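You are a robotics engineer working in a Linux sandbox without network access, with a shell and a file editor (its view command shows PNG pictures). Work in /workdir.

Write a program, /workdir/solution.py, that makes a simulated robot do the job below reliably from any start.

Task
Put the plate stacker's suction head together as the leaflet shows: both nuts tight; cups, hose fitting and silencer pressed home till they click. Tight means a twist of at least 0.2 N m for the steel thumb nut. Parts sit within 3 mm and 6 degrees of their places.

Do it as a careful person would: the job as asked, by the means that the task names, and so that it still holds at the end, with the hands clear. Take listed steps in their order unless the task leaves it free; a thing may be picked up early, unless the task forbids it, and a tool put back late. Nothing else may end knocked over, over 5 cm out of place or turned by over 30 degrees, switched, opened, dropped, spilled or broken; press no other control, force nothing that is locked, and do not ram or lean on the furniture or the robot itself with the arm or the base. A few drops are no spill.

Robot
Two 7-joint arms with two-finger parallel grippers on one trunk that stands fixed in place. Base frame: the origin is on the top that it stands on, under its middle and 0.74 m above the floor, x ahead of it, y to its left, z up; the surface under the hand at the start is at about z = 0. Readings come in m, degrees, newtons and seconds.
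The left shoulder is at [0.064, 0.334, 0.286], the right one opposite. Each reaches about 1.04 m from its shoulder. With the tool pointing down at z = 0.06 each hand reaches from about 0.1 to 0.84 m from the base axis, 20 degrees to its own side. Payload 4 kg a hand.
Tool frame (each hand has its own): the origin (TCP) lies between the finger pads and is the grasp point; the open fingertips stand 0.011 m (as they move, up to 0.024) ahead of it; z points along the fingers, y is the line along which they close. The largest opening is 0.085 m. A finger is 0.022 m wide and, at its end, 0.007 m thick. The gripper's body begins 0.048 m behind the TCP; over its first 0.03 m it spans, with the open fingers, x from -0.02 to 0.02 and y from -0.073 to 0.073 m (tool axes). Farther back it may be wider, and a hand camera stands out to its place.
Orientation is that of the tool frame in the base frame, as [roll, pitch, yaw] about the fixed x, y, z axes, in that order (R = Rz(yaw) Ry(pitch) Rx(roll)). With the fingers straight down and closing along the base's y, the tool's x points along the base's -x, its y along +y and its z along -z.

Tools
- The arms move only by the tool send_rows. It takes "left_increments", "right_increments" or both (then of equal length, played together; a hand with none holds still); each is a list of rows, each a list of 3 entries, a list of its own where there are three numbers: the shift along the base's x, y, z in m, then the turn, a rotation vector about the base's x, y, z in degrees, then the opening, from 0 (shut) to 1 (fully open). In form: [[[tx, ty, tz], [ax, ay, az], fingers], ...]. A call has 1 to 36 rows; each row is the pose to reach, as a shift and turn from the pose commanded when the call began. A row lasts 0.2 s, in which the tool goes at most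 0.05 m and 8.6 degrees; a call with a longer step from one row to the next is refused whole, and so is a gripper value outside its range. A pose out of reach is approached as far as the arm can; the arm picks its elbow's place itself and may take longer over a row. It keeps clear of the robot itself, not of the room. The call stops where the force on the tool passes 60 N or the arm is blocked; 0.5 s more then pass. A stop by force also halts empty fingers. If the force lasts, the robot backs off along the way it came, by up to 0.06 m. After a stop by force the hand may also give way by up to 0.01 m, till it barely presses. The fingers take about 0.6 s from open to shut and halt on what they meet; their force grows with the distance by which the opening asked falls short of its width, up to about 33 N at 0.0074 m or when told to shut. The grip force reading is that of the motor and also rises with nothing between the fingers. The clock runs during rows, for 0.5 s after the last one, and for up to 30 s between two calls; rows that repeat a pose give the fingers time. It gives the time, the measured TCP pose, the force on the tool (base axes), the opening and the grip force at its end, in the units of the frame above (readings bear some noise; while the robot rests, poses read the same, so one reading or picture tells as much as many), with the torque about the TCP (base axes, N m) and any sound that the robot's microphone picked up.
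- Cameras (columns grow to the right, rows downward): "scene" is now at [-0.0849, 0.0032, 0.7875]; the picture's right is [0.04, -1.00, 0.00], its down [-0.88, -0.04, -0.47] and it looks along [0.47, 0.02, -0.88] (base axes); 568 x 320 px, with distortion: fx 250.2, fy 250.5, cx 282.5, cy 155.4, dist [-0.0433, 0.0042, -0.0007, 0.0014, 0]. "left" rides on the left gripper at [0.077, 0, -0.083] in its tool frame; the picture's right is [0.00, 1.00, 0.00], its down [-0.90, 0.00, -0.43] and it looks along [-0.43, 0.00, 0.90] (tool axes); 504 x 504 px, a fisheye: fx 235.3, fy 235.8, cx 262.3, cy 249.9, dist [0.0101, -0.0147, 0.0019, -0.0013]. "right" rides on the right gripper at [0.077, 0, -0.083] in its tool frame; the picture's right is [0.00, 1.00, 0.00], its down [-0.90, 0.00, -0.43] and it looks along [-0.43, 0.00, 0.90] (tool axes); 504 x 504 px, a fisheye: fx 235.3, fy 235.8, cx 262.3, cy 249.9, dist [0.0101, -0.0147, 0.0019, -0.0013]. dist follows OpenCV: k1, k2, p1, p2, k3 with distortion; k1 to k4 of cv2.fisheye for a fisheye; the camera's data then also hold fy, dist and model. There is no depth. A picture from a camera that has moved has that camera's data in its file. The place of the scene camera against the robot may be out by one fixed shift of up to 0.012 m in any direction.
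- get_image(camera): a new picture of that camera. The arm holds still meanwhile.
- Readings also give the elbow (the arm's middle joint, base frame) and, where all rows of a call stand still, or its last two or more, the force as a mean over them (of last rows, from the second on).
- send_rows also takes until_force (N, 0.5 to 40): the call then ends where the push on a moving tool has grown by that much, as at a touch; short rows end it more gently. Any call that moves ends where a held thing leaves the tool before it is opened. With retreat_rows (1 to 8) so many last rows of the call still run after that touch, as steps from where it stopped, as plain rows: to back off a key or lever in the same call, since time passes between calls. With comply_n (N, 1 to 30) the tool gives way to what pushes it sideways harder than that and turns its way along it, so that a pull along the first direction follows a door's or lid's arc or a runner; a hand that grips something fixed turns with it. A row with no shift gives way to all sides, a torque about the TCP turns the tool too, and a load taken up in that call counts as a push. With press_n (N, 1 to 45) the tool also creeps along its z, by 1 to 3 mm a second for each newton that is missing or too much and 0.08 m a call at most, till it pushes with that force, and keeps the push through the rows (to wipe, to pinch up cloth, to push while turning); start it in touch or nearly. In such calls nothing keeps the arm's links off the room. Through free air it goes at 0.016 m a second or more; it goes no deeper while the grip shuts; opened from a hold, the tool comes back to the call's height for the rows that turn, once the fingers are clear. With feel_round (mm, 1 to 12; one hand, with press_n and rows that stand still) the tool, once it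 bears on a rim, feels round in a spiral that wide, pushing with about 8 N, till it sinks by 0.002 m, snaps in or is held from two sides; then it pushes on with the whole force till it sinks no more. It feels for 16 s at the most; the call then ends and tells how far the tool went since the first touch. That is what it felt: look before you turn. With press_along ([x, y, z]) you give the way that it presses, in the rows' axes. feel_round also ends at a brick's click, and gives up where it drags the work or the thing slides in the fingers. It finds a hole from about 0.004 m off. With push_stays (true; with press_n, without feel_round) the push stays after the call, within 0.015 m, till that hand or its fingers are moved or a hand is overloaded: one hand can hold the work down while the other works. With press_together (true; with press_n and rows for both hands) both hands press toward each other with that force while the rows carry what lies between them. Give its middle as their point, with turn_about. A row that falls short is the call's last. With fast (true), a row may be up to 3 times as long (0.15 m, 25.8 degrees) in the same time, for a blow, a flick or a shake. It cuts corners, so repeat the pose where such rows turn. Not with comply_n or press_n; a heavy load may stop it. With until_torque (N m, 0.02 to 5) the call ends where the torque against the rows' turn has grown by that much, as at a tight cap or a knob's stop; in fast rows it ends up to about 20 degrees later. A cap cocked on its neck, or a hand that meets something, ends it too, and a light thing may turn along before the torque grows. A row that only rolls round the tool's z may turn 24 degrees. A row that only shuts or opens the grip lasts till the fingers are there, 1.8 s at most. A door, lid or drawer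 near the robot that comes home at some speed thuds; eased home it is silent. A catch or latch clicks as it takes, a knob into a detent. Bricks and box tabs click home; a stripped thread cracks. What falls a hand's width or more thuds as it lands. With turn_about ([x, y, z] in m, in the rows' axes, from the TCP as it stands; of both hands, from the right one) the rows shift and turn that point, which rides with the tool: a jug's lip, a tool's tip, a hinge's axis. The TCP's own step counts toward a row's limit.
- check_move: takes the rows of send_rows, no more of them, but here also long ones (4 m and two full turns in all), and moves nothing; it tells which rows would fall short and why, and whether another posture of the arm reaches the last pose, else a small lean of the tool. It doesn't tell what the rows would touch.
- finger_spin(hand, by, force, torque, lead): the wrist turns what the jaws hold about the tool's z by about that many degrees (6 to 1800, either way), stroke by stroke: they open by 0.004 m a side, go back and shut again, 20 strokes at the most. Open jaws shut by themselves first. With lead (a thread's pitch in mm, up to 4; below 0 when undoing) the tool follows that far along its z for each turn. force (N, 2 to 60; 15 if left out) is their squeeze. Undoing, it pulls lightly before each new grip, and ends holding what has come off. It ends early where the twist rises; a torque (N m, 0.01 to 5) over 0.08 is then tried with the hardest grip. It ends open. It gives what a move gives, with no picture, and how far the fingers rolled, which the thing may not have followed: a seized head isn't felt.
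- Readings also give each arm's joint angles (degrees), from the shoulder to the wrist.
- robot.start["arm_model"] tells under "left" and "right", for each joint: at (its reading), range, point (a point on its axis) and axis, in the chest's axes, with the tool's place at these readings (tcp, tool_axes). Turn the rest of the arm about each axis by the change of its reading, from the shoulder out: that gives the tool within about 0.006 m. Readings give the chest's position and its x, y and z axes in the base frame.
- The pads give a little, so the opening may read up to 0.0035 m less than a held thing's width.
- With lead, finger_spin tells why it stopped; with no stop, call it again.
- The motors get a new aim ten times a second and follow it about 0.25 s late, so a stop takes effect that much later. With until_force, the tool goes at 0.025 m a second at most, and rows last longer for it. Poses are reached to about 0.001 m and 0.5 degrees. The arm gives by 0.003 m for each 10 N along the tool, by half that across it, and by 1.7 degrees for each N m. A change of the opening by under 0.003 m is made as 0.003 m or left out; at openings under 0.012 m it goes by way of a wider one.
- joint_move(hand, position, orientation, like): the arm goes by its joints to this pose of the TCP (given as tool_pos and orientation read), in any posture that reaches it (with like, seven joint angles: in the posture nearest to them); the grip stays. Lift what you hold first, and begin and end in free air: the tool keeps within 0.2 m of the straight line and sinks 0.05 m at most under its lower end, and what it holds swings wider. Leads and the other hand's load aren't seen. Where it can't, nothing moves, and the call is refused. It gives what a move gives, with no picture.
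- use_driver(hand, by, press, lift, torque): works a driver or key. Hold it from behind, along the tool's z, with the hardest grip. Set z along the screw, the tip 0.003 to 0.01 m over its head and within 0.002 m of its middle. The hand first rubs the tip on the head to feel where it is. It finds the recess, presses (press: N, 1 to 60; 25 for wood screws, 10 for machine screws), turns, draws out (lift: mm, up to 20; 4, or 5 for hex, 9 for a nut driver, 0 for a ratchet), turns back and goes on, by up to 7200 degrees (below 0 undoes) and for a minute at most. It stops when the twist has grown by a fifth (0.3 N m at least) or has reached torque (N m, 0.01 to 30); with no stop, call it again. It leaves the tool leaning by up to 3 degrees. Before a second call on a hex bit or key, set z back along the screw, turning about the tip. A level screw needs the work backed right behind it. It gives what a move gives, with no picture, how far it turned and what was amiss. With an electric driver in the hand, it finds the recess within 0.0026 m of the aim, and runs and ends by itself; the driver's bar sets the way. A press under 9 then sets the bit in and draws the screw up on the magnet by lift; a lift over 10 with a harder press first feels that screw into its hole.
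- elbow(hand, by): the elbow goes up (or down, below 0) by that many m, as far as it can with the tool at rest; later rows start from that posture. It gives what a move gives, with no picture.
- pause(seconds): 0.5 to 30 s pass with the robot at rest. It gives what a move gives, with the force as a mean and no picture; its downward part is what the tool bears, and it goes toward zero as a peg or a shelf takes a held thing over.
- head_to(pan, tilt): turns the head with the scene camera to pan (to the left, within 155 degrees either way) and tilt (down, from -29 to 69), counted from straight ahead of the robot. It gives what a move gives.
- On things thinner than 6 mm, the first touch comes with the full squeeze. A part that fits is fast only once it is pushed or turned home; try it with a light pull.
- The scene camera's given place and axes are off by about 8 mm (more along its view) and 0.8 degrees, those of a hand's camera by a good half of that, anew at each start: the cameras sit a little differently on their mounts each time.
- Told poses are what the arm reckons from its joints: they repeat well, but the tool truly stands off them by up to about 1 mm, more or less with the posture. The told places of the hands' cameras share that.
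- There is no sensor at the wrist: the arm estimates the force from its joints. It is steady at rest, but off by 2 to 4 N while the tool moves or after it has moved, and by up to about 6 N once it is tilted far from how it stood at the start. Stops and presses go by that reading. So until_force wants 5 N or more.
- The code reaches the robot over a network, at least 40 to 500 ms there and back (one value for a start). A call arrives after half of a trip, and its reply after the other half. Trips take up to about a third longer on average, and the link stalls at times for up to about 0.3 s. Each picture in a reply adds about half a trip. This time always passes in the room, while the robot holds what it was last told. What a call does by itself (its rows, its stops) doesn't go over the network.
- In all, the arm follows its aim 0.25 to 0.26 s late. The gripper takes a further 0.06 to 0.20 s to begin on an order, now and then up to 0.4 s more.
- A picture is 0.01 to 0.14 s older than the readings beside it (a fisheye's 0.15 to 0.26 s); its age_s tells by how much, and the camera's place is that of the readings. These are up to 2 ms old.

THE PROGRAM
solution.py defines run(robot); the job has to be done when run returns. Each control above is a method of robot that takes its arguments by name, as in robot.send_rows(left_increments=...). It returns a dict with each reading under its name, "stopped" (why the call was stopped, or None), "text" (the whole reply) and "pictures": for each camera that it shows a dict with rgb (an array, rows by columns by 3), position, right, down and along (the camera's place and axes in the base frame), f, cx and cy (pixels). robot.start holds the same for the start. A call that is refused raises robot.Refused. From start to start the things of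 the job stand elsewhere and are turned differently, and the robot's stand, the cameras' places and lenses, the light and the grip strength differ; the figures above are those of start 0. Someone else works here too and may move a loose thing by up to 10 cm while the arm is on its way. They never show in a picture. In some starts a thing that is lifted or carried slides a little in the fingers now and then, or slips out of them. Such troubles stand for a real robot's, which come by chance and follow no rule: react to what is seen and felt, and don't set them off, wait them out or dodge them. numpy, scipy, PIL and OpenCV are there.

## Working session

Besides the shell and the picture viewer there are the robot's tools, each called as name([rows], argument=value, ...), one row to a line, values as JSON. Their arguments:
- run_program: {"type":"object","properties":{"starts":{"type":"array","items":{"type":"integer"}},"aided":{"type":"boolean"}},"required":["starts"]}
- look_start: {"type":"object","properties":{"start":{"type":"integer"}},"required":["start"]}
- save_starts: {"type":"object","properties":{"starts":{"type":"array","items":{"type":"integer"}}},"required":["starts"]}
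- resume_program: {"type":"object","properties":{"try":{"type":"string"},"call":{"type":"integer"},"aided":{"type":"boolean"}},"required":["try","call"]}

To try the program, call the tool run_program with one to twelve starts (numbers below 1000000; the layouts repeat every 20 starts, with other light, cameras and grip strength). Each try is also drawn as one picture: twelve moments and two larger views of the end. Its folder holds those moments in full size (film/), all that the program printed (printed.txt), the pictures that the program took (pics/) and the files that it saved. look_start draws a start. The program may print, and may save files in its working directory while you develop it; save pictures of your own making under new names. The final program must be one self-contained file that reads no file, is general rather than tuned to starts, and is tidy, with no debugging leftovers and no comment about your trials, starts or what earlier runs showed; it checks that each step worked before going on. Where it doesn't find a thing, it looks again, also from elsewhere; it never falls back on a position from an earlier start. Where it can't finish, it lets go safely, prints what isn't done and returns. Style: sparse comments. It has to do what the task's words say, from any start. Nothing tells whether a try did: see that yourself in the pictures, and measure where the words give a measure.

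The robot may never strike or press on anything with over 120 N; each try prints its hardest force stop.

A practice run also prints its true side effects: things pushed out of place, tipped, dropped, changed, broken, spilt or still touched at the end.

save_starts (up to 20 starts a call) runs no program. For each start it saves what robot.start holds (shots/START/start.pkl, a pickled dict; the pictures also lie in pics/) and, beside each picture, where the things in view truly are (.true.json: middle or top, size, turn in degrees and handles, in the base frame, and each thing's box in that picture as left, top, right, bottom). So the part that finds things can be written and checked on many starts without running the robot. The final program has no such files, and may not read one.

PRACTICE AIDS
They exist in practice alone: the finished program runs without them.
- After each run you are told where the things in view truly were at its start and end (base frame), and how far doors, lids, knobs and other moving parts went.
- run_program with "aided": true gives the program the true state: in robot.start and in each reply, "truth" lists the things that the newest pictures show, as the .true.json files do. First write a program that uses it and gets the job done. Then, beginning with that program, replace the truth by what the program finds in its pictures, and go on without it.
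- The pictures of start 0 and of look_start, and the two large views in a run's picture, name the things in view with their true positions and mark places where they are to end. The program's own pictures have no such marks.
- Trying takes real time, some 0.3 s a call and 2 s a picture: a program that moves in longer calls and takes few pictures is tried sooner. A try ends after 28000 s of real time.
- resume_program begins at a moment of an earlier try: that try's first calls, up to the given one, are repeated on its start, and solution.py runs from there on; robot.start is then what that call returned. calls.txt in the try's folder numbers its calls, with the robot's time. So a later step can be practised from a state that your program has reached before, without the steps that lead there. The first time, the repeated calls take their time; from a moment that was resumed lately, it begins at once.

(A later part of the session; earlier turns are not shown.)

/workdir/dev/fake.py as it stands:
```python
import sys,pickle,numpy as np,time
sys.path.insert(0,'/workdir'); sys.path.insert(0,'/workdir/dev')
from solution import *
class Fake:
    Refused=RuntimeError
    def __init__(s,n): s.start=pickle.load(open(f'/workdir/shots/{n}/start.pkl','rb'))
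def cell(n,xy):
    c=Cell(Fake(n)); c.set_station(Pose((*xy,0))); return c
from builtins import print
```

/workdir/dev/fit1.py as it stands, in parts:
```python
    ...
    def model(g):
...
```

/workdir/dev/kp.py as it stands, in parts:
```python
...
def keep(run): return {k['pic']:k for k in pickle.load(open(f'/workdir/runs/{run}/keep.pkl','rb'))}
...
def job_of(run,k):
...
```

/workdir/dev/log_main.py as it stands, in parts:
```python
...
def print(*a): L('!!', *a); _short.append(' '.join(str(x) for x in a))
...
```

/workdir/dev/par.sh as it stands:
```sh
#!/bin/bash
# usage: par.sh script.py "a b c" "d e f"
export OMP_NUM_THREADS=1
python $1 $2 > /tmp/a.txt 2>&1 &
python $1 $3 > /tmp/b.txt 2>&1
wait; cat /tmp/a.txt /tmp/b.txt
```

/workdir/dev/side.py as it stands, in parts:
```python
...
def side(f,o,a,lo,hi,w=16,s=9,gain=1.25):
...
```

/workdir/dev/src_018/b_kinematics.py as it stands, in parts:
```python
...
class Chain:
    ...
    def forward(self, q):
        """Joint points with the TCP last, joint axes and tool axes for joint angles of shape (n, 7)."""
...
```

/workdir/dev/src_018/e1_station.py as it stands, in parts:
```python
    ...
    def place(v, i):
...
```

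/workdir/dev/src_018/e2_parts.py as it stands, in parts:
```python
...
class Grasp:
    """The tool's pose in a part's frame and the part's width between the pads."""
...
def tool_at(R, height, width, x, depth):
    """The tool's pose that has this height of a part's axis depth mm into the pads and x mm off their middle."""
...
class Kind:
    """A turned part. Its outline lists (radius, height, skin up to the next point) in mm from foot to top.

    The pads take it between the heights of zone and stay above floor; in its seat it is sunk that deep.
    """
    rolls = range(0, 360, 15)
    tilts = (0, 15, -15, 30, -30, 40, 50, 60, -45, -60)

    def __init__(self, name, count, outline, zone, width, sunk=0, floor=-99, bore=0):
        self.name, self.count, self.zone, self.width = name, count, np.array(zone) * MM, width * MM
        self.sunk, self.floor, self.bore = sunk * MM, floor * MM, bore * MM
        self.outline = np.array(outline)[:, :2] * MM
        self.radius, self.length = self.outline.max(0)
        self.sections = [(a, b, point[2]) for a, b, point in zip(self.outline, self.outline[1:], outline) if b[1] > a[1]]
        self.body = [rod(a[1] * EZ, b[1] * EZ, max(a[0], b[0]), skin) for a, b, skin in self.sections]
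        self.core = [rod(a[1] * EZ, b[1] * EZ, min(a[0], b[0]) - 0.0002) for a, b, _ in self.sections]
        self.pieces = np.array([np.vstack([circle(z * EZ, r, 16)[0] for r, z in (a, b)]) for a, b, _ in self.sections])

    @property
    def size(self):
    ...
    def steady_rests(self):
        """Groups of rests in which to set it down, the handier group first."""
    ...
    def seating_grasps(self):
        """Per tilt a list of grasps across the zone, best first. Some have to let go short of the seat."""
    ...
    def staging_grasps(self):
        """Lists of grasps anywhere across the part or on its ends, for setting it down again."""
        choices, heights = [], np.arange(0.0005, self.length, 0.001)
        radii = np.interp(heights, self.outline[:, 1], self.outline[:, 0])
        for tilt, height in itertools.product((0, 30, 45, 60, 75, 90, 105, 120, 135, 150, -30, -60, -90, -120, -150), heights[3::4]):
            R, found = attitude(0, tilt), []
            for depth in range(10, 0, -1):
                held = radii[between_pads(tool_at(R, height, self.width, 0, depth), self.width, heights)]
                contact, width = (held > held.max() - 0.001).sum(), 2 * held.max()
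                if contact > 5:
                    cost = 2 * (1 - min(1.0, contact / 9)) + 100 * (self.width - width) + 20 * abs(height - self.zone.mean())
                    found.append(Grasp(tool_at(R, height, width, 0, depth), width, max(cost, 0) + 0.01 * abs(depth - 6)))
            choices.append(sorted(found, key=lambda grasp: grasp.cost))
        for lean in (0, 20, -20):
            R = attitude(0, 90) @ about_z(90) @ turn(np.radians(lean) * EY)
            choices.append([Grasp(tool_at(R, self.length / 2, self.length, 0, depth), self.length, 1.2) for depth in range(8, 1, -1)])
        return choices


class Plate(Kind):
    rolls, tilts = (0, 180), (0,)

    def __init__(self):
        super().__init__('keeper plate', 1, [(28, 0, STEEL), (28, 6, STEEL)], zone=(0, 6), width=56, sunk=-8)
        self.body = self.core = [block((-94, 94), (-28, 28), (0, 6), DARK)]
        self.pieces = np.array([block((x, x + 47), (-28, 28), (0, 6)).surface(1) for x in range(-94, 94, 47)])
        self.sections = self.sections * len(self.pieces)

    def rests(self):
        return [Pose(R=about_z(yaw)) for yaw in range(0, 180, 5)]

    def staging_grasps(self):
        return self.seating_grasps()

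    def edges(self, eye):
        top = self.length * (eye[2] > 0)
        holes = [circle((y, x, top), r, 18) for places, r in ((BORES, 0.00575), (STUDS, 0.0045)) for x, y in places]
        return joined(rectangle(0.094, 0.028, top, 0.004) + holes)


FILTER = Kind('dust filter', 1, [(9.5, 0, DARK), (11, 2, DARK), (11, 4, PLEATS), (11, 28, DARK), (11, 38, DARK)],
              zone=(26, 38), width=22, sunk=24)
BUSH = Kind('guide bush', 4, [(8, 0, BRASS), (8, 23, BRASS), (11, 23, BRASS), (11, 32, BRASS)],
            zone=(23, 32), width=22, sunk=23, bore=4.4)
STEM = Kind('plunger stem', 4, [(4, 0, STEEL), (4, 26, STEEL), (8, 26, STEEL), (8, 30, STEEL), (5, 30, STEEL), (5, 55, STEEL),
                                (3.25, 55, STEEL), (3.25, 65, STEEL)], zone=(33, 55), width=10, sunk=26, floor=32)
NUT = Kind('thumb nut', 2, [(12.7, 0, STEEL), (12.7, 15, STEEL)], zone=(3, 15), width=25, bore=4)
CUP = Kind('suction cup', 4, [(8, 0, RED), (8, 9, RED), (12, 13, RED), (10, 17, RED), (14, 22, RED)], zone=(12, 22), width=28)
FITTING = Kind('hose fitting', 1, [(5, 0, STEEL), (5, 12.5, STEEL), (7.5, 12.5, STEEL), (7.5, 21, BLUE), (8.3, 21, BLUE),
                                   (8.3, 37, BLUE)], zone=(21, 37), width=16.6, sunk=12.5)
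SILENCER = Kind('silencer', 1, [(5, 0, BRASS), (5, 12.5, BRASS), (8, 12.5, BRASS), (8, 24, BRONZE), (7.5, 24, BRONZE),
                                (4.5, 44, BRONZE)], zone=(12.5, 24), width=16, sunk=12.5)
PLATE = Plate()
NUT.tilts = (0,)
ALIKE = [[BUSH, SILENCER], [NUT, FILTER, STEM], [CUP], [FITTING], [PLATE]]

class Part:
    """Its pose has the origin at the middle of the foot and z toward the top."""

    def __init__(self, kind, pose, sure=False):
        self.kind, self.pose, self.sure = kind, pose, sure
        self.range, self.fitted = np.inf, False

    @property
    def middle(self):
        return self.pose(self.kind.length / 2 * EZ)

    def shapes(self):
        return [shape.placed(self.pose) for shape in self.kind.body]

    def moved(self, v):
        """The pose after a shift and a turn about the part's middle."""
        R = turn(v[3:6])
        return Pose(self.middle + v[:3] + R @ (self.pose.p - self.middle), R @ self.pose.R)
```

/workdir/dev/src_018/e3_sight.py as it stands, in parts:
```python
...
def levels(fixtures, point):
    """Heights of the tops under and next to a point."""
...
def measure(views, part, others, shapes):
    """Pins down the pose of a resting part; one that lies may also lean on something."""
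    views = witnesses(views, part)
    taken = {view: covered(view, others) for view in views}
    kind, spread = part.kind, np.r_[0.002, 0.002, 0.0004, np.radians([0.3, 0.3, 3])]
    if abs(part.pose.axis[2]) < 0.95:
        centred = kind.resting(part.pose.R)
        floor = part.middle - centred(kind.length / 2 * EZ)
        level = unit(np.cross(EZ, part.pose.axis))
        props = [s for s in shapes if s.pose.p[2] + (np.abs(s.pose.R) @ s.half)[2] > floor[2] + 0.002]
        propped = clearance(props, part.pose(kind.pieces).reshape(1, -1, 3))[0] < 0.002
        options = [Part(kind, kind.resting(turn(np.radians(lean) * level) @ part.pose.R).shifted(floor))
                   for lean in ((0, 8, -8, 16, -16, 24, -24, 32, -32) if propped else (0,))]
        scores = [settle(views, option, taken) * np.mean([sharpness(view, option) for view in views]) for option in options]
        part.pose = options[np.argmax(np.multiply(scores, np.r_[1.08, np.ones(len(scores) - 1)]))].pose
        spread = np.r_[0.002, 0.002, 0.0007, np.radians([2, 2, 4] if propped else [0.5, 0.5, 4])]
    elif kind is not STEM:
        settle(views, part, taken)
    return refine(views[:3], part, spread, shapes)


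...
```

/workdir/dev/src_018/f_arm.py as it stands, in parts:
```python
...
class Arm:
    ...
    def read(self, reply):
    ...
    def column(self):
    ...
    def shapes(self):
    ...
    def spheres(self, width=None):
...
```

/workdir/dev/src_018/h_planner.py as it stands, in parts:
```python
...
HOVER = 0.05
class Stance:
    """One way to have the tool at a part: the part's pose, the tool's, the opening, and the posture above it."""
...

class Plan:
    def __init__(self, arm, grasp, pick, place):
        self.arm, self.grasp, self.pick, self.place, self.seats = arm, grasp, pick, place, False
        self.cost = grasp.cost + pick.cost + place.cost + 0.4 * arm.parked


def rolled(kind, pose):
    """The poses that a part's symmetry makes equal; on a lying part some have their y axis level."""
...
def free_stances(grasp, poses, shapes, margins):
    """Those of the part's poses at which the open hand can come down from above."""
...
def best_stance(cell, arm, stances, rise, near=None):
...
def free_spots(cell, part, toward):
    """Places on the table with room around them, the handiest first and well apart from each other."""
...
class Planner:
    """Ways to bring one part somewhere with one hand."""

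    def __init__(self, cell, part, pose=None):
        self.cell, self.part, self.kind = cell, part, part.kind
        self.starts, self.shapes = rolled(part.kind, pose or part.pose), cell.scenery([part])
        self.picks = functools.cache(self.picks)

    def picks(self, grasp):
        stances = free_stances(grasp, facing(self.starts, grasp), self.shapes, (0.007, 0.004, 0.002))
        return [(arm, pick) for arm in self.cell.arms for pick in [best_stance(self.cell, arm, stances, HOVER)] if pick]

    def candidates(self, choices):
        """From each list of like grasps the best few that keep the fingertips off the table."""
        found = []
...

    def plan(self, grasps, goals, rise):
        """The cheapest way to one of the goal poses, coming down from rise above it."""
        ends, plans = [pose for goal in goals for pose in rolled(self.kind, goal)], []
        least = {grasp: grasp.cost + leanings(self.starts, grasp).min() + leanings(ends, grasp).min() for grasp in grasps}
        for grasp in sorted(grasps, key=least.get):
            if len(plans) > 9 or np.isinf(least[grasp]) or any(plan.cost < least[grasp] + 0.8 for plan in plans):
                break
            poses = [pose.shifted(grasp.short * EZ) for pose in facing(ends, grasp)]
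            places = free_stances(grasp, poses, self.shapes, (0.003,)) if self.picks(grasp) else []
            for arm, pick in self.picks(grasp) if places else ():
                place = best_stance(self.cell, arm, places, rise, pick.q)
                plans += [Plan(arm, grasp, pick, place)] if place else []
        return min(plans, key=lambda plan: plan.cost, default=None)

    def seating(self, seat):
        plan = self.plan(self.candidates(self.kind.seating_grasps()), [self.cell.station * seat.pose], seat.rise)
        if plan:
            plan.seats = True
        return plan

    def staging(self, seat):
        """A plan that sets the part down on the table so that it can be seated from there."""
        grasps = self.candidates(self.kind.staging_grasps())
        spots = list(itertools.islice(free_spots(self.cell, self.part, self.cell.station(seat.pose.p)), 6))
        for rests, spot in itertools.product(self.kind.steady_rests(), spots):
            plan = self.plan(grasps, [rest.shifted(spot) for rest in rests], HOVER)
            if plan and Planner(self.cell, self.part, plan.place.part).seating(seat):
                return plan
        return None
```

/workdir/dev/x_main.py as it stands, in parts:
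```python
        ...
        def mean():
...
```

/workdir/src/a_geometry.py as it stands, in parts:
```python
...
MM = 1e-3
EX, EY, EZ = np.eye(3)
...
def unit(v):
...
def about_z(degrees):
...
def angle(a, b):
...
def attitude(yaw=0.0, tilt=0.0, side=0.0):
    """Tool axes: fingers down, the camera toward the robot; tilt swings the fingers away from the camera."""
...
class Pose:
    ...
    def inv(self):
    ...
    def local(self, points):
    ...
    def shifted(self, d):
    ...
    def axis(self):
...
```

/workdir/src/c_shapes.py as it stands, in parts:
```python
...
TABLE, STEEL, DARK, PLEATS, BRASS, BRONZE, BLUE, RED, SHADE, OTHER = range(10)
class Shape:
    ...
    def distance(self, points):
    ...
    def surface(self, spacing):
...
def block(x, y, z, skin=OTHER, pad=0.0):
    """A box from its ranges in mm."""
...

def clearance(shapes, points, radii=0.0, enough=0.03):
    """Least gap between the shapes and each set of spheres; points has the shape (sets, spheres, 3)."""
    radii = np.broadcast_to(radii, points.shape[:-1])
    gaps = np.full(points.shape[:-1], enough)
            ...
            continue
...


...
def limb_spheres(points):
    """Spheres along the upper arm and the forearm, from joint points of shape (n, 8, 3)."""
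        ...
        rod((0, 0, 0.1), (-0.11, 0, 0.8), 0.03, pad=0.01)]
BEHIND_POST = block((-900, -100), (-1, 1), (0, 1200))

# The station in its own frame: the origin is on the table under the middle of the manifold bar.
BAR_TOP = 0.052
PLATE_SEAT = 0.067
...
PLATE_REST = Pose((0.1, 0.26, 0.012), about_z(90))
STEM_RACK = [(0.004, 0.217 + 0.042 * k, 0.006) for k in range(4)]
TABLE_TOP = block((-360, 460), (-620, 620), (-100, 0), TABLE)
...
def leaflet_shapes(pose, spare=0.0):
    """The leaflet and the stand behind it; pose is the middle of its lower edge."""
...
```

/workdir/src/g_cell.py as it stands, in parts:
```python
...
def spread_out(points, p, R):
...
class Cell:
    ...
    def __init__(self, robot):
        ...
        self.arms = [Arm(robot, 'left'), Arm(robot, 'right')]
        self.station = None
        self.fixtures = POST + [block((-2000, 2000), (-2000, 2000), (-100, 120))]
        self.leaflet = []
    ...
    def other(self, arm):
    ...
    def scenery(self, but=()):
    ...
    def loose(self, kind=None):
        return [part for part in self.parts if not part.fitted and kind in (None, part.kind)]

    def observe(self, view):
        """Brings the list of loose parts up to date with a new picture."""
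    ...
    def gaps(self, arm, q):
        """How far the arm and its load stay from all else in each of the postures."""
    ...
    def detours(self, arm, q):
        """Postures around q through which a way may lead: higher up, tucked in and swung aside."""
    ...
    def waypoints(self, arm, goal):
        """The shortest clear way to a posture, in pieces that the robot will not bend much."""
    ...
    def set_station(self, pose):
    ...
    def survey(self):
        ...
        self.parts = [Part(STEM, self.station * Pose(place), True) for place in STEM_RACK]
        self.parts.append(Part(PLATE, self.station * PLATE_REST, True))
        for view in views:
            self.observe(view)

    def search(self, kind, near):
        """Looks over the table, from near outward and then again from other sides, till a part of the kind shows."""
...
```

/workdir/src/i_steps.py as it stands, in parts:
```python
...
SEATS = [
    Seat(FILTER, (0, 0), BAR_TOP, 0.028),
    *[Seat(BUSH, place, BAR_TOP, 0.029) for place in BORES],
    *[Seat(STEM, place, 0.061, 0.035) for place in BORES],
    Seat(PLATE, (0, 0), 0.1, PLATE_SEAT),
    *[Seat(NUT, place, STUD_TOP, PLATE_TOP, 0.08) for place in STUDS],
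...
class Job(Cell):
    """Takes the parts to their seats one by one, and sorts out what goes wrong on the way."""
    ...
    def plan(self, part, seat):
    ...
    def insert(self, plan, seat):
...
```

View /tmp/m.png

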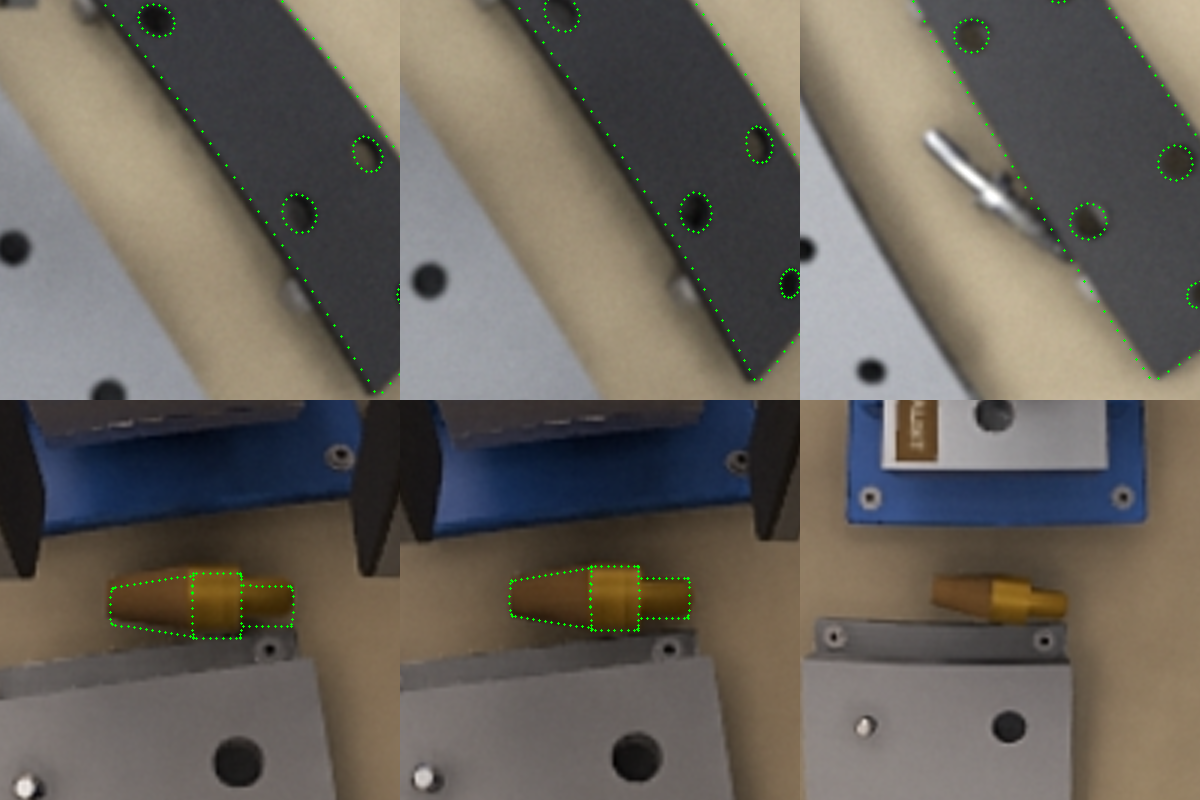

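```bash
cd /workdir
cat > dev/t_drop.py <<'E'
import sys; sys.path.insert(0,'/workdir/dev')
from kp import *
XY=[(290,-140),(290,-240),(290,60),(190,-240),(240,110),(240,210),(290,-40),(240,-90),(290,-190),(240,10)]
def world(rng,si=None):
    c=Job(Fake(0)); c.set_station(Pose((*np.array(XY[rng.integers(len(XY))])*MM,0))); c.leaflet=leaflet_shapes(c.station*Pose((0.22,0,0)))
    for a in c.arms:
        a.q=np.radians([85*np.sign(a.chain.foot[1])*a.chain.signs[0],0,0,100,0,80,0]); a.told=a.aim=a.chain.pose(a.q); a.parked=True
    si=si if si is not None else rng.choice([i for i,s in enumerate(SEATS) if s.kind is not PLATE])
    for s in SEATS[:si]:
        c.parts.append(Part(s.kind,c.station*s.home,True)); c.parts[-1].fitted=True
    for i,s in enumerate(SEATS):
        if i>si and s.kind is STEM: c.parts.append(Part(STEM,c.station*Pose(STEM_RACK[i-5]),True))
        if i>si and s.kind is PLATE: c.parts.append(Part(PLATE,c.station*PLATE_REST,True))
        if i>si and s.kind is CUP: c.parts.append(Part(CUP,c.station*Pose((-0.042,-0.217-0.042*(i-12),0.02)),True))
    kind=SEATS[si].kind; shapes=[s for s in c.scenery() if s.skin!=TABLE]+[a.column() for a in c.arms]
    while True:
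        rests=kind.rests(); u=rng.random()
        ups=[r for r in rests if abs(r.axis[2])>.9]; lying=[r for r in rests if abs(r.axis[2])<.9]
        group=lying if u<(.2 if kind is NUT else .65) or kind in (STEM,SILENCER) else ups
        rest=group[rng.integers(len(group))]
        if kind is FITTING and rest.axis[2]>.9: continue
        p=c.station((rng.uniform(-.16,.18),rng.uniform(-.42,.44),0))
        z=max(levels(c.scenery(),p),default=0) if rng.random()<.5 else 0
        pose=rest.shifted(p+z*EZ); d=unit(rng.normal(size=3)*(1,1,0))
        for k in range(25):
            pts=np.vstack([s.surface(0.003) for s in Part(kind,pose).shapes()])
            if clearance(shapes,pts[None]+0.0006*EZ)[0]>0: break
            pose=pose.shifted(d*0.001)
        else: continue
        part=Part(kind,pose,True)
        if z>0 and clearance(shapes,(part.middle*(1,1,0)+z*EZ)[None,None])[0]>0.0005: continue
        c.parts.append(part); return c,part,SEATS[si]
def move(c,arm,q):
    o=c.other(arm)
    if not o.parked:
        g=np.radians([85*np.sign(o.chain.foot[1])*o.chain.signs[0],0,0,100,0,80,0]); c.waypoints(o,g); o.q=g; o.told=o.aim=o.chain.pose(g); o.parked=True
    c.waypoints(arm,q); arm.q=q; arm.told=arm.aim=arm.chain.pose(q); arm.parked=False
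def play(c,part,seat):
    out=[]
    for k in range(4):
        p=c.plan(part,seat)
        if not p: return out+['NONE']
        out.append(f"{p.arm.side[0]}{angle(p.grasp.tool.axis,-EZ):.0f}"+(f"s{p.grasp.short*1e3:.0f}" if p.grasp.short else '')+f"c{p.cost:.0f}")
        try:
            p.arm.width=p.pick.opening; move(c,p.arm,p.pick.q); c.parts.remove(part); p.arm.held=Part(part.kind,p.grasp.tool.inv()); p.arm.width=p.grasp.width
            move(c,p.arm,p.place.q); p.arm.held=None; c.parts.append(part)
        except Trouble: return out+['NOWAY']
        if p.seats: return out
        part.pose=p.place.part
    return out+['LOOP']
if __name__=='__main__':
    for n in range(int(sys.argv[1]),int(sys.argv[2])):
        c,part,seat=world(np.random.default_rng(n)); t=time.time()
        head=f"{n} {(c.station.p[:2]*1e3).round().astype(int).tolist()} {part.kind.name[-5:]} {((part.middle-c.station.p)*1e3).round().astype(int).tolist()} ax{part.pose.axis.round(1).tolist()}"
        r=play(c,part,seat); print(head,' '.join(r),f'{time.time()-t:.0f}s',flush=True)
E
time dev/par.sh dev/t_drop.py "0 60" "60 120" > /tmp/drop.txt; grep -c . /tmp/drop.txt; grep 'NO\|LOOP\|Error' /tmp/drop.txt
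```

```text
120
5 [290, -40] n cup [62, -218, 11] ax[-0.0, -0.0, -1.0] NONE 5s
9 [240, 110] n cup [150, 189, 11] ax[-0.0, -0.0, -1.0] NONE 5s
13 [290, -190] n cup [-63, 280, 43] ax[-0.0, -0.0, -1.0] NONE 7s
28 [290, -40] n cup [-149, -377, 11] ax[-0.0, -0.0, -1.0] NONE 4s
31 [240, 210] tting [1, 163, 8] ax[-1.0, -0.3, 0.0] NONE 5s
36 [190, -240]  bush [-23, 167, 10] ax[-0.9, 0.5, 0.1] NONE 5s
50 [240, -90] n cup [171, -216, 11] ax[-0.0, -0.0, -1.0] NONE 5s
51 [190, -240] encer [-84, 256, 8] ax[-0.5, 0.9, 0.0] NONE 4s
69 [290, -140] b nut [113, 186, 13] ax[-0.7, -0.7, 0.0] NONE 5s
72 [240, 10] n cup [-121, 195, 11] ax[-0.7, 0.7, 0.3] r60c8 NOWAY 4s
84 [290, -40] n cup [141, -224, 11] ax[-0.0, -0.0, -1.0] NONE 5s
92 [240, 110] b nut [-47, -387, 13] ax[-1.0, 0.3, 0.0] NONE 20s
93 [240, 10] encer [172, 440, 8] ax[-1.0, 0.3, 0.0] NONE 7s
119 [240, 110] encer [-107, 230, 8] ax[-0.7, -0.7, 0.0] NONE 4s
real	2m59.576s
user	5m22.950s
sys	0m1.450s
```

```bash
cd /workdir && grep -v 'NO\|LOOP' /tmp/drop.txt | awk '{$1=$1};1' | sed 's/, /,/g' | cut -d' ' -f2- | sort -k2,3 | awk 'NR%2==0'; cat > /tmp/r5.py <<'E'
import sys; sys.path.insert(0,'/workdir/dev')
from t_drop import *
for n in map(int,sys.argv[1:]):
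    c,part,seat=world(np.random.default_rng(n)); P=Planner(c,part)
    gs=P.candidates(part.kind.staging_grasps())
    ok=[g for g in gs if P.picks(g)]
    print(n,part.kind.name,len(gs),'picks',[(round(angle(g.tool.axis,-EZ)),round(g.width*1e3),round(g.cost,1),''.join(a.side[0] for a,_ in P.picks(g))) for g in ok][:14])
    spots=list(itertools.islice(free_spots(c,part,c.station(seat.pose.p)),6))
    for rests,spot in itertools.product(part.kind.steady_rests(),spots):
        plan=P.plan(gs,[r.shifted(spot) for r in rests],HOVER)
        print('   ',round(rests[0].axis[2]),(spot*1e3).round()[:2],plan and (plan.arm.side,bool(Planner(c,part,plan.place.part).seating(seat))),end=';')
    print()
E
python /tmp/r5.py 5 28 51 93 119 92 36
```

```text
[240,10] b nut [-110,-184,7] ax[0.0,0.0,1.0] l0c1 0s
[240,10] b nut [17,-415,7] ax[0.0,0.0,1.0] r30c1 r0c0 1s
[240,110] b nut [-118,-376,7] ax[0.0,0.0,1.0] l30c1 l0c0 2s
[240,110] b nut [-93,15,7] ax[0.0,0.0,1.0] r0c1 1s
[240,210] b nut [-128,-121,7] ax[0.0,0.0,1.0] r0c1 1s
[290,-190] b nut [-146,-406,7] ax[0.0,0.0,1.0] r0c1 0s
[290,-40] b nut [-101,-6,7] ax[0.0,0.0,1.0] l0c1 1s
[240,110] bush [-123,-123,10] ax[0.3,-1.0,0.1] l30s5c4 1s
[290,-140] bush [-144,-137,16] ax[0.0,0.0,1.0] l15s2c2 1s
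[290,-240] bush [-150,-293,10] ax[-0.9,-0.5,0.1] r30s5c4 0s
[290,-190] bush [-27,24,62] ax[0.3,-1.0,0.1] l60c2 l0c0 3s
[290,-240] bush [-75,134,10] ax[0.9,0.5,0.1] r90c2 r40s6c4 4s
[190,-240] bush [-89,150,16] ax[0.0,0.0,1.0] l0c1 0s
[290,60] bush [163,17,16] ax[0.0,0.0,1.0] l0c1 0s
[290,-190] bush [18,-68,62] ax[0.7,-0.7,0.1] r30s5c4 1s
[290,60] bush [62,-22,10] ax[-0.0,-1.0,0.1] r90c3 r40s6c4 5s
[240,210] bush [74,150,16] ax[-0.0,-0.0,-1.0] r120c3 r30s5c3 9s
[240,-90] encer [-109,21,8] ax[0.3,-1.0,0.0] l90c1 r30s5c5 4s
[240,210] encer [-2,409,8] ax[0.5,0.9,0.0] l30s5c5 1s
[190,-240] encer [-61,-345,28] ax[-1.0,0.0,0.0] r60s1c6 0s
[240,-90] encer [173,-69,8] ax[0.9,-0.5,0.0] r90c1 r30s5c4 2s
[240,-90] ilter [-111,23,11] ax[-1.0,0.3,0.0] l90c1 l60s1c5 3s
[240,10] ilter [108,111,11] ax[-1.0,0.0,0.0] l90c1 l50s4c4 11s
[290,-140] ilter [63,6,19] ax[0.0,0.0,1.0] r0c1 0s
[190,-240] n cup [86,48,11] ax[0.8,-0.5,0.3] r30c3 2s
[240,-90] n cup [-74,100,11] ax[-0.9,-0.2,0.3] r60c5 2s
[240,10] n cup [-145,72,11] ax[0.0,0.0,1.0] r0c1 1s
[240,10] n cup [127,-160,11] ax[1.0,0.0,0.3] l40c4 1s
[240,210] n cup [125,85,11] ax[-0.9,-0.2,0.3] r50c4 2s
[290,-140] n cup [-121,142,11] ax[0.0,1.0,0.3] r30c3 1s
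[290,-140] n cup [-51,388,11] ax[0.9,-0.2,0.3] r90c5 l40c3 4s
[290,-140] n cup [129,-359,11] ax[1.0,0.0,0.3] r30c3 1s
[290,-140] n cup [98,99,11] ax[0.0,0.0,1.0] l0c1 0s
[290,-240] n cup [132,132,11] ax[0.8,0.5,0.3] l40c3 1s
[290,-240] n cup [173,-265,11] ax[-0.9,-0.2,0.3] r15c3 1s
[290,-240] n cup [79,103,11] ax[0.9,0.2,0.3] l40c3 1s
[290,-40] n cup [119,-419,11] ax[0.0,1.0,0.3] l15c2 1s
[290,-190] stem [-132,414,8] ax[0.5,-0.9,-0.1] l50c6 0s
[190,-240] stem [-21,391,8] ax[-1.0,-0.3,-0.1] r105c2 r40c5 2s
[290,-140] stem [-7,-250,28] ax[-0.3,-1.0,-0.1] l105c2 l60c6 7s
[240,-90] stem [-84,-410,8] ax[-1.0,0.0,-0.1] r40c6 1s
[240,-90] stem [108,328,26] ax[0.5,0.9,-0.1] l90c1 l60c6 2s
[240,210] stem [127,-288,8] ax[0.7,-0.7,-0.1] r40c5 0s
[240,110] stem [149,14,8] ax[0.5,-0.9,-0.1] r60c6 0s
[240,110] stem [163,-152,8] ax[1.0,0.0,-0.1] r90c1 r60c6 3s
[240,10] stem [171,109,8] ax[0.5,0.9,-0.1] l90c1 l50c5 1s
[290,-240] stem [177,322,8] ax[1.0,-0.3,-0.1] l90c1 l50c6 1s
[240,210] stem [4,216,40] ax[0.5,0.9,-0.1] l90c1 r40c5 3s
[240,110] stem [53,419,8] ax[-0.3,1.0,-0.1] l40c5 1s
[290,-240] stem [83,136,8] ax[-0.5,-0.9,-0.1] r105c1 r40c5 3s
[240,210] tting [51,383,8] ax[-1.0,-0.3,0.0] l90c1 l40c4 2s
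[290,-240] tting [68,66,8] ax[0.5,-0.9,0.0] r30c5 2s
[240,10] tting [89,-223,8] ax[-1.0,0.0,0.0] l60c5 2s
5 suction cup 17 picks [(120, 17, np.float64(1.4), 'lr'), (120, 16, np.float64(2.2), 'lr'), (120, 17, np.float64(1.3), 'lr'), (135, 17, np.float64(1.4), 'lr'), (135, 16, np.float64(1.9), 'lr'), (135, 17, np.float64(1.3), 'lr'), (150, 17, np.float64(1.4), 'lr'), (150, 16, np.float64(1.7), 'lr'), (150, 17, np.float64(1.3), 'lr'), (150, 16, np.float64(1.7), 'lr'), (150, 17, np.float64(1.4), 'lr'), (150, 16, np.float64(1.7), 'lr'), (150, 17, np.float64(1.3), 'lr'), (150, 16, np.float64(1.7), 'lr')]
    1 [140.  10.] None;    1 [415. -15.] None;    1 [415.  85.] None;    1 [ 415. -115.] None;    1 [140. -90.] None;    1 [140. 110.] None;    0 [140.  10.] None;    0 [415. -15.] None;    0 [415.  85.] None;    0 [ 415. -115.] None;    0 [140. -90.] None;    0 [140. 110.] None;
28 suction cup 17 picks [(120, 17, np.float64(1.4), 'lr'), (120, 16, np.float64(2.2), 'lr'), (120, 17, np.float64(1.3), 'lr'), (135, 17, np.float64(1.4), 'lr'), (135, 16, np.float64(1.9), 'lr'), (135, 17, np.float64(1.3), 'lr'), (150, 17, np.float64(1.4), 'lr'), (150, 16, np.float64(1.7), 'lr'), (150, 17, np.float64(1.3), 'lr'), (150, 16, np.float64(1.7), 'lr'), (150, 17, np.float64(1.4), 'lr'), (150, 16, np.float64(1.7), 'lr'), (150, 17, np.float64(1.3), 'lr'), (150, 16, np.float64(1.7), 'lr')]
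    1 [140. -15.] None;    1 [415. -65.] None;    1 [415.  35.] None;    1 [ 415. -165.] None;    1 [ 140. -115.] None;    1 [140.  85.] None;    0 [140. -15.] None;    0 [415. -65.] None;    0 [415.  35.] None;    0 [ 415. -165.] None;    0 [ 140. -115.] None;    0 [140.  85.] None;
51 silencer 138 picks []
    0 [ 315. -115.] None;    0 [-110.  -90.] None;    0 [415.  60.] None;    0 [ 315. -215.] None;    0 [  40. -140.] None;    0 [340. 160.] None;
93 silencer 138 picks [(60, 16, np.float64(0.5), 'l'), (60, 16, np.float64(0.2), 'l'), (60, 16, np.float64(0.1), 'l'), (60, 16, np.float64(0.3), 'l'), (60, 14, np.float64(0.9), 'l'), (60, 13, np.float64(1.1), 'l'), (60, 12, np.float64(1.3), 'l'), (75, 16, np.float64(0.9), 'l'), (75, 16, np.float64(0.9), 'l'), (75, 16, np.float64(0.2), 'l'), (75, 16, np.float64(0.2), 'l'), (75, 16, np.float64(0.1), 'l'), (75, 16, np.float64(0.1), 'l'), (75, 16, np.float64(0.0), 'l')]
    0 [ 365. -190.] ('left', False);    0 [365. -90.] ('left', False);    0 [365.  10.] ('left', False);    0 [  90. -115.] ('left', False);    0 [365. 110.] ('left', False);    0 [ 90. 110.] ('left', False);
119 silencer 138 picks []
    0 [365. -90.] None;    0 [365.  10.] None;    0 [ 365. -190.] None;    0 [365. 110.] None;    0 [ 90. 110.] None;    0 [  90. -115.] None;
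92 thumb nut 117 picks [(90, 15, 1.2, 'l'), (90, 15, 1.2, 'l'), (90, 15, 1.2, 'l'), (90, 15, 1.2, 'l'), (90, 15, 1.2, 'l'), (90, 15, 1.2, 'l'), (90, 15, 1.2, 'l'), (90, 15, 1.2, 'l')]
    1 [365.  35.] None;    1 [365. -65.] None;    1 [365. 135.] None;    1 [ 340. -165.] None;    1 [115.  60.] None;    1 [115. -40.] None;    0 [365.  35.] ('left', False);    0 [365. -65.] ('left', False);    0 [365. 135.] ('left', False);    0 [ 340. -165.] ('left', False);    0 [115.  60.] ('left', False);    0 [115. -40.] ('left', False);
36 guide bush 156 picks []
    1 [ 315. -165.] None;    1 [415.  60.] None;    1 [-110.  -90.] None;    1 [  40. -140.] None;    1 [390. 160.] None;    1 [-110.   85.] None;    0 [ 315. -165.] None;    0 [415.  60.] None;    0 [-110.  -90.] None;    0 [  40. -140.] None;    0 [390. 160.] None;    0 [-110.   85.] None;
```

```bash
cd /workdir && grep -h -B5 'slipped out' runs/019_start{12,17}/log.txt | cut -c1-140; for r in 019_start12 019_start17; do grep -n -A1 'slipped out' runs/$r/log.txt | cut -c1-100; done; grep -h 'in hand T\|in hand truth' runs/01[789]*/log.txt | python -c "
import sys,re,numpy as np
for l in sys.stdin:
    v=np.array(eval(re.search(r'\[.*\]',l).group()));t=float(l.split('tilt')[1])
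    if np.abs(v).max()>1.8 or t>2: print(l.strip())
"
```

```text
  c40 t92 r send_rows  p[-94.9, -52.9, 80.8] F[1.0, 1.0, -2.0] w36.3 
  c41 t94 r send_rows {'until_force': 10} p[-95.1, -52.8, 50.8] F[3.0, 2.0, 0.0] w36.3 
  c42 t96 r send_rows  p[-95.0, -52.6, 51.0] F[3.0, 2.0, 0.0] w36.3 
  c43 t96 r send_rows  p[-95.1, -52.6, 50.9] F[3.0, 2.0, 0.0] w21.1 
  c44 t98 r send_rows  p[-95.0, -53.1, 100.8] F[2.0, 1.0, -2.0] w21.1 
!! dust filter: it slipped out of the fingers
--
  c260 t513 l send_rows  p[3.7, 343.1, 96.3] F[1.0, -0.0, 1.0] w24.6 
  c261 t516 l send_rows {'until_force': 10} p[3.8, 343.5, 66.0] F[0.0, -0.0, 1.0] w24.6 
  c262 t517 l send_rows  p[4.2, 343.4, 66.3] F[0.0, -0.0, 1.0] w24.6 
  c263 t518 l send_rows  p[4.1, 343.4, 66.2] F[0.0, -0.0, 1.0] w10.1 
  c264 t520 l send_rows  p[3.3, 343.7, 116.4] F[0.0, -1.0, -1.0] w10.1 
!! plunger stem: it slipped out of the fingers
--
   plan right seats True tilt 0 short 0.0 low 24.5 open 36 cost 0.1
  c74 t159 r send_rows  p[-63.7, 86.0, 78.2] F[-0.0, -0.0, 2.0] w36.4 
  c75 t162 r send_rows {'until_force': 10} p[-63.8, 85.6, 48.9] F[-0.0, 1.0, 1.0] w36.4 
  c76 t163 r send_rows  p[-63.8, 85.5, 48.8] F[-0.0, 0.0, 1.0] w36.4 
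  c77 t164 r send_rows  p[-63.8, 85.5, 48.8] F[-0.0, 0.0, 1.0] w20.4 
!! guide bush: it slipped out of the fingers
--
   plan left seats True tilt 60 short 0.0 low 14.0 open 31 cost 4.3
  c393 t1186 l send_rows  p[117.4, 9.8, 57.5] F[2.0, -0.0, -0.0] w31.2 
  c394 t1189 l send_rows {'until_force': 10} p[117.6, 9.3, 27.1] F[3.0, -2.0, -2.0] w31.2 
  c395 t1190 l send_rows  p[117.7, 9.3, 27.4] F[3.0, -2.0, -2.0] w31.2 
  c396 t1191 l send_rows  p[117.7, 9.3, 27.3] F[3.0, -2.0, -2.0] w15.6 
!! hose fitting: it slipped out of the fingers
29:!! dust filter: it slipped out of the fingers
30-  c45 t102 r send_rows  p[-95.4, -53.2, 191.3] F[0.0, 1.0, -1.0] w0.0 
--
243:!! plunger stem: it slipped out of the fingers
244-  c265 t523 l send_rows  p[52.1, 255.1, 176.8] F[-0.0, -0.0, -1.0] w0.0 
68:!! guide bush: it slipped out of the fingers
69-  c78 t168 r send_rows  p[-63.6, 85.8, 131.4] F[0.0, -0.0, 1.0] w0.0 
--
421:!! hose fitting: it slipped out of the fingers
422-  c397 t1194 l send_rows  p[116.9, 9.5, 117.7] F[2.0, -1.0, -1.0] w0.0 
in hand truth-belief [1.9, 0.3, -0.1] tilt 0
in hand truth-belief [1.9, -0.5, 0.0] tilt 0
in hand truth-belief [0.2, 0.3, 0.5] tilt 4
in hand truth-belief [-0.7, 0.8, -2.4] tilt 0
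in hand truth-belief [0.8, 0.6, 0.4] tilt 4
```

```bash
cd /workdir && cat > /tmp/r6.py <<'E'
import sys; sys.path.insert(0,'/workdir/dev')
from t_drop import *
def rep(c,plan):
    arm=plan.arm; print(arm.side,plan.cost,np.degrees(plan.pick.q).round(),plan.pick.tool.p.round(3),plan.pick.tool.axis.round(2),plan.pick.tool.R[:,0].round(2),'gap',c.gaps(arm,plan.pick.q[None]))
    arm.width=plan.pick.opening
    print(' gap',c.gaps(arm,plan.pick.q[None]), 'detours',len(c.detours(arm,plan.pick.q)))
    try: print(len(c.waypoints(arm,plan.pick.q)))
    except Trouble as e: print(e)
    q=plan.pick.q[None]; points,_,R=arm.chain.forward(q); local,radii=arm.spheres(); P=spread_out(local,points[:,-1],R)
    for i,s in enumerate(c.scenery()+c.other(arm).shapes()+[arm.column()]):
        d=s.distance(P[0])-radii; d2=(s.distance(limb_spheres(points)[0][0])-limb_spheres(points)[1]).min()
        if d.min()<0.03 or d2<0.03: print('   ',i, s.pose.p.round(3), s.half.round(3), d.min().round(4), local[d.argmin()].round(3), d2.round(4))
c,part,seat=world(np.random.default_rng(72)); rep(c,c.plan(part,seat))
ks=keep('019_start3'); k=ks[max(ks)]; c=job_of('019_start3',k); rep(c,c.plan(c.loose(SILENCER)[0],SEATS[-1]))
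E
python /tmp/r6.py
```

```text
right 7.631056538646936 [  81.   50.  -27.   83. -136.  -63.    4.] [0.108 0.21  0.033] [ 0.32 -0.01 -0.95] [ 0.59 -0.78  0.21] gap [0.01431035]
 gap [0.01431035] detours 9
there is no clear way for the right arm
    73 [0.06  0.33  0.166] [0.047 0.047 0.166] 0.0143 [ 0.     0.    -0.138] 0.0394
    74 [0.055 0.33  0.496] [0.058 0.058 0.21 ] 0.0183 [ 0.     0.    -0.214] 0.0198
    78 [ 0.06  -0.33   0.166] [0.047 0.047 0.166] 0.4005 [ 0.056  0.03  -0.158] 0.0174
right 6.177828247455388 [ 146.   46.   25.  140. -138.  -35.   14.] [ 0.129 -0.114  0.025] [ 0.77 -0.   -0.64] [ 0.64 -0.    0.77] gap [0.00960405]
 gap [0.0128925] detours 15
there is no clear way for the right arm
    0 [0.    0.    0.045] [0.055 0.055 0.045] 0.0241 [-0.018 -0.068 -0.072] 0.158
    1 [-0.032  0.     0.098] [0.098 0.028 0.01 ] 0.0129 [-0.018 -0.068 -0.072] 0.1345
    2 [-0.055  0.     0.45 ] [0.03  0.03  0.354] 0.0251 [ 0.     0.    -0.138] 0.0496
    84 [ 0.06  -0.33   0.166] [0.047 0.047 0.166] 0.0949 [-0.018  0.068 -0.072] 0.0172
```

```bash
cd /workdir && python - <<'E'
def edit(p,*pairs):
    s=open(p).read()
    for a,b in pairs:
        assert a in s,(p,a)
        s=s.replace(a,b)
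    open(p,'w').write(s)
edit('src/e2_parts.py',
('''    The pads take it between the heights of zone and stay above floor; in its seat it is sunk that deep.
    """
    rolls = range(0, 360, 15)
    tilts = (0, 15, -15, 30, -30, 40, 50, 60, -45, -60)

    def __init__(self, name, count, outline, zone, width, sunk=0, floor=-99, bore=0):
        self.name, self.count, self.zone, self.width = name, count, np.array(zone) * MM, width * MM
        self.sunk, self.floor, self.bore = sunk * MM, floor * MM, bore * MM
''','''    To seat it, the pads take it at one of the tilts between the heights of zone and stay above floor.
    In its seat it is sunk that deep. A soft part gives under each pad.
    """
    rolls = range(0, 360, 15)

    def __init__(self, name, outline, zone, width, sunk=0, floor=-99, bore=0, give=0,
                 tilts=(0, 15, -15, 30, -30, 40, 50, 60, -45, -60)):
        self.name, self.zone, self.width, self.tilts = name, np.array(zone) * MM, width * MM, tilts
        self.sunk, self.floor, self.bore, self.give = sunk * MM, floor * MM, bore * MM, give * MM
'''),
("(held > held.max() - 0.001).sum()","(held > held.max() - 0.001 - self.give).sum()"),
("    rolls, tilts = (0, 180), (0,)\n","    rolls = (0, 180)\n"),
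("'keeper plate', 1, [(28, 0, STEEL), (28, 6, STEEL)], zone=(0, 6), width=56, sunk=-8)","'keeper plate', [(28, 0, STEEL), (28, 6, STEEL)], zone=(0, 6), width=56, sunk=-8, tilts=(0,))"),
("'dust filter', 1,","'dust filter',"),("'guide bush', 4,","'guide bush',"),("'plunger stem', 4,","'plunger stem',"),
("                                (3.25, 55","                             (3.25, 55"),
("'thumb nut', 2,","'thumb nut',"),("width=25, bore=4)","width=25, bore=4, tilts=(0,))"),
("'suction cup', 4,","'suction cup',"),("(14, 22, RED)], zone=(12, 22), width=28)","(14, 22, RED)],\n           zone=(12, 22), width=28, give=5, tilts=(0,))"),
("'hose fitting', 1,","'hose fitting',"),("                                   (8.3, 37","                                (8.3, 37"),
("'silencer', 1,","'silencer',"),("                                (4.5, 44","                             (4.5, 44"),
("NUT.tilts = (0,)\n",""),
('''toward the top."""

    def __init__(self, kind, pose, sure=False):
        self.kind, self.pose, self.sure = kind, pose, sure
        self.range, self.fitted = np.inf, False
''','''toward the top. A fixed part counts as scenery."""

    def __init__(self, kind, pose, sure=False):
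        self.kind, self.pose, self.sure = kind, pose, sure
        self.range, self.fixed = np.inf, False
'''))
edit('src/c_shapes.py',
("BEHIND_POST = block((-900, -100), (-1, 1), (0, 1200))\n","""BEHIND_POST = block((-900, -100), (-1, 1), (0, 1200))
UNSEEN = [block((-2000, 2000), (-2000, 2000), (-100, 120)), block((400, 2000), (-2000, 2000), (0, 230)),
          block((650, 2000), (-2000, 2000), (0, 2000))]
"""))
edit('src/g_cell.py',
("POST + [block((-2000, 2000), (-2000, 2000), (-100, 120))]","POST + UNSEEN"),
("if not part.fitted and","if not part.fixed and"),
("""        self.parts.append(Part(PLATE, self.station * PLATE_REST, True))
        for view in views:
            self.observe(view)
""","""        self.plate = Part(PLATE, self.station * PLATE_REST, True)
        self.plate.fixed = True
        self.parts.append(self.plate)
        for view in views:
            self.observe(view)
"""),
("        self.station = None\n","        self.station = self.plate = None\n"))

s=open('src/h_planner.py').read()
s=s.replace('''class Plan:
    def __init__(self, arm, grasp, pick, place):
        self.arm, self.grasp, self.pick, self.place, self.seats = arm, grasp, pick, place, False
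''','''class Plan:
    """Its aim is to seat the part, to stage it on the table or to drag it; onward is the cost of what remains."""

    def __init__(self, aim, arm, grasp, pick, place):
        self.aim, self.arm, self.grasp, self.pick, self.place, self.onward = aim, arm, grasp, pick, place, 20.0
''')
s=s.replace('''    """Ways to bring one part somewhere with one hand."""

    def __init__(self, cell, part, pose=None):
        self.cell, self.part, self.kind = cell, part, part.kind
        self.starts, self.shapes = rolled(part.kind, pose or part.pose), cell.scenery([part])
''','''    """Ways to bring one part somewhere with one hand, from where it is or from any of the given poses."""

    def __init__(self, cell, part, poses=None):
        self.cell, self.part, self.kind, self.shapes = cell, part, part.kind, cell.scenery([part])
        self.starts = [start for pose in poses or [part.pose] for start in rolled(part.kind, pose)]
''')
s=s.replace("def plan(self, grasps, goals, rise):","def plan(self, aim, grasps, goals, rise=HOVER):").replace("[Plan(arm, grasp, pick, place)]","[Plan(aim, arm, grasp, pick, place)]")
s=s[:s.index("    def seating(self, seat):")]+'''    def seating(self, seat):
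        return self.plan('seat', self.candidates(self.kind.seating_grasps()), [self.cell.station * seat.pose], seat.rise)

    def staging(self, seat):
        """A plan that sets the part down on the table, if possible where and how it is best seated from."""
        grasps, plans = self.candidates(self.kind.staging_grasps()), []
        spots = list(itertools.islice(free_spots(self.cell, self.part, self.cell.station(seat.pose.p)), 7))
        for rests in self.kind.steady_rests():
            anyhow = self.plan('stage', grasps, [rest.shifted(spot) for rest in rests for spot in spots[:3]])
            for spot in spots if anyhow else ():
                onward = Planner(self.cell, self.part, [rest.shifted(spot) for rest in rests]).seating(seat)
                plan = onward and self.plan('stage', grasps, [onward.pick.part])
                if plan:
                    plan.onward = onward.cost
                    plans.append(plan)
                    if len(plans) > 2 or onward.cost < 4:
                        break
            plans += [anyhow] if anyhow else []
            if any(plan.onward < 4 for plan in plans):
                break
        return min(plans, key=lambda plan: plan.onward + 0.5 * plan.cost, default=None)

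    def ways_out(self):
        """Level shifts that keep the part off everything, first those that leave it the most room."""
        points = np.vstack([shape.surface(0.005) for shape in self.part.shapes()])
        shapes = [s for s in self.shapes if top_of(s) > points[:, 2].min() + 0.003] + [arm.column() for arm in self.cell.arms]
        shifts = np.array([far * about_z(yaw) @ EX for far in (0.02, 0.04, 0.065) for yaw in range(0, 360, 15)])
        gaps = np.array([clearance(shapes, points + share * shifts[:, None], enough=0.05) for share in np.linspace(0, 1, 9)])
        ends = self.cell.station.local(self.part.middle + shifts) * (1, 1, 0) - 0.04 * EZ
        free = (gaps.min(0) > min(gaps[0, 0], 0) - 0.001) & (TABLE_TOP.distance(ends) < -0.039)
        return [shifts[i] for i in np.argsort(0.1 * np.linalg.norm(shifts, axis=1) - gaps[-1]) if free[i]]

    def dragging(self):
        """A plan that draws the part into the open with the shut fingertips on its top."""
        rims = self.part.pose(self.kind.pieces).reshape(-1, 3)
        top = rims[rims[:, 2] > rims[:, 2].max() - 0.0003].mean(0)
        poses = [Pose(top + aside * about_z(yaw) @ EX, about_z(yaw)) for yaw in range(0, 360, 15) for aside in (0, 0.006, -0.006)]
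        for shift, tilt in itertools.product(self.ways_out()[:12], (0, 25, -25, 45)):
            grasp = Grasp(tool_at(attitude(0, tilt), 0.0, 0.0, -11 * np.sign(tilt), 0), 0.0)
            stances = free_stances(grasp, poses, self.shapes, (0.0,))
            for share in (1, 0.5):
                moved = free_stances(grasp, [s.part.shifted(share * shift) for s in stances], self.shapes, (0.0,))
                stances = [s for s in stances if any(np.allclose(s.part.p + share * shift, m.part.p) and np.allclose(s.part.R, m.part.R) for m in moved)]
            picks = [(pick, arm) for arm in self.cell.arms for pick in [best_stance(self.cell, arm, stances, HOVER)] if pick]
            if picks:
                pick, arm = min(picks, key=lambda option: option[0].cost)
                return Plan('drag', arm, grasp, pick, Stance(self.part.pose.shifted(shift), pick.tool.shifted(shift), 0.0, 0.0))
        return None

    def best(self, seat):
        direct = self.seating(seat)
        staged = None if direct and direct.cost < 5.5 else self.staging(seat)
        if direct and not (staged and staged.onward + 1.2 < direct.cost):
            return direct
        return staged or self.dragging()
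'''
open('src/h_planner.py','w').write(s)
edit('src/c_shapes.py',("def clearance(",'''def top_of(shape):
    return shape.pose.p[2] + np.abs(shape.pose.R[2]) @ shape.half


def clearance('''))
edit('src/e3_sight.py',("s.pose.p[2] + (np.abs(s.pose.R) @ s.half)[2] > floor","top_of(s) > floor"))
E
sed -i 's/\.fitted/.fixed/g' src/*.py dev/*.py; grep -n "fitted\|count" src/*.py
```

```text
src/c_shapes.py:39:        counts = np.ceil(2 * self.half / spacing).astype(int) + 1
src/c_shapes.py:40:        grid = np.stack(np.meshgrid(*[np.linspace(-1, 1, n) for n in counts]), -1).reshape(-1, 3)
src/e2_parts.py:155:    """Its pose has the origin at the middle of the foot and z toward the top. A fixed part counts as scenery."""
src/e3_sight.py:149:    """Patches that neither the station nor a known part accounts for: their ray, area and share of each skin."""
src/e3_sight.py:158:            yield view.rays(centres[i]), area, np.bincount(view.gain[1:, mask].argmax(0) + 1, minlength=8) / mask.sum()
src/e3_sight.py:169:    """The resting part of one of the kinds that best accounts for what the first view shows along the ray."""
src/i_steps.py:55:        raise Trouble(f'the {seat.kind.name} could not be fitted')
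```

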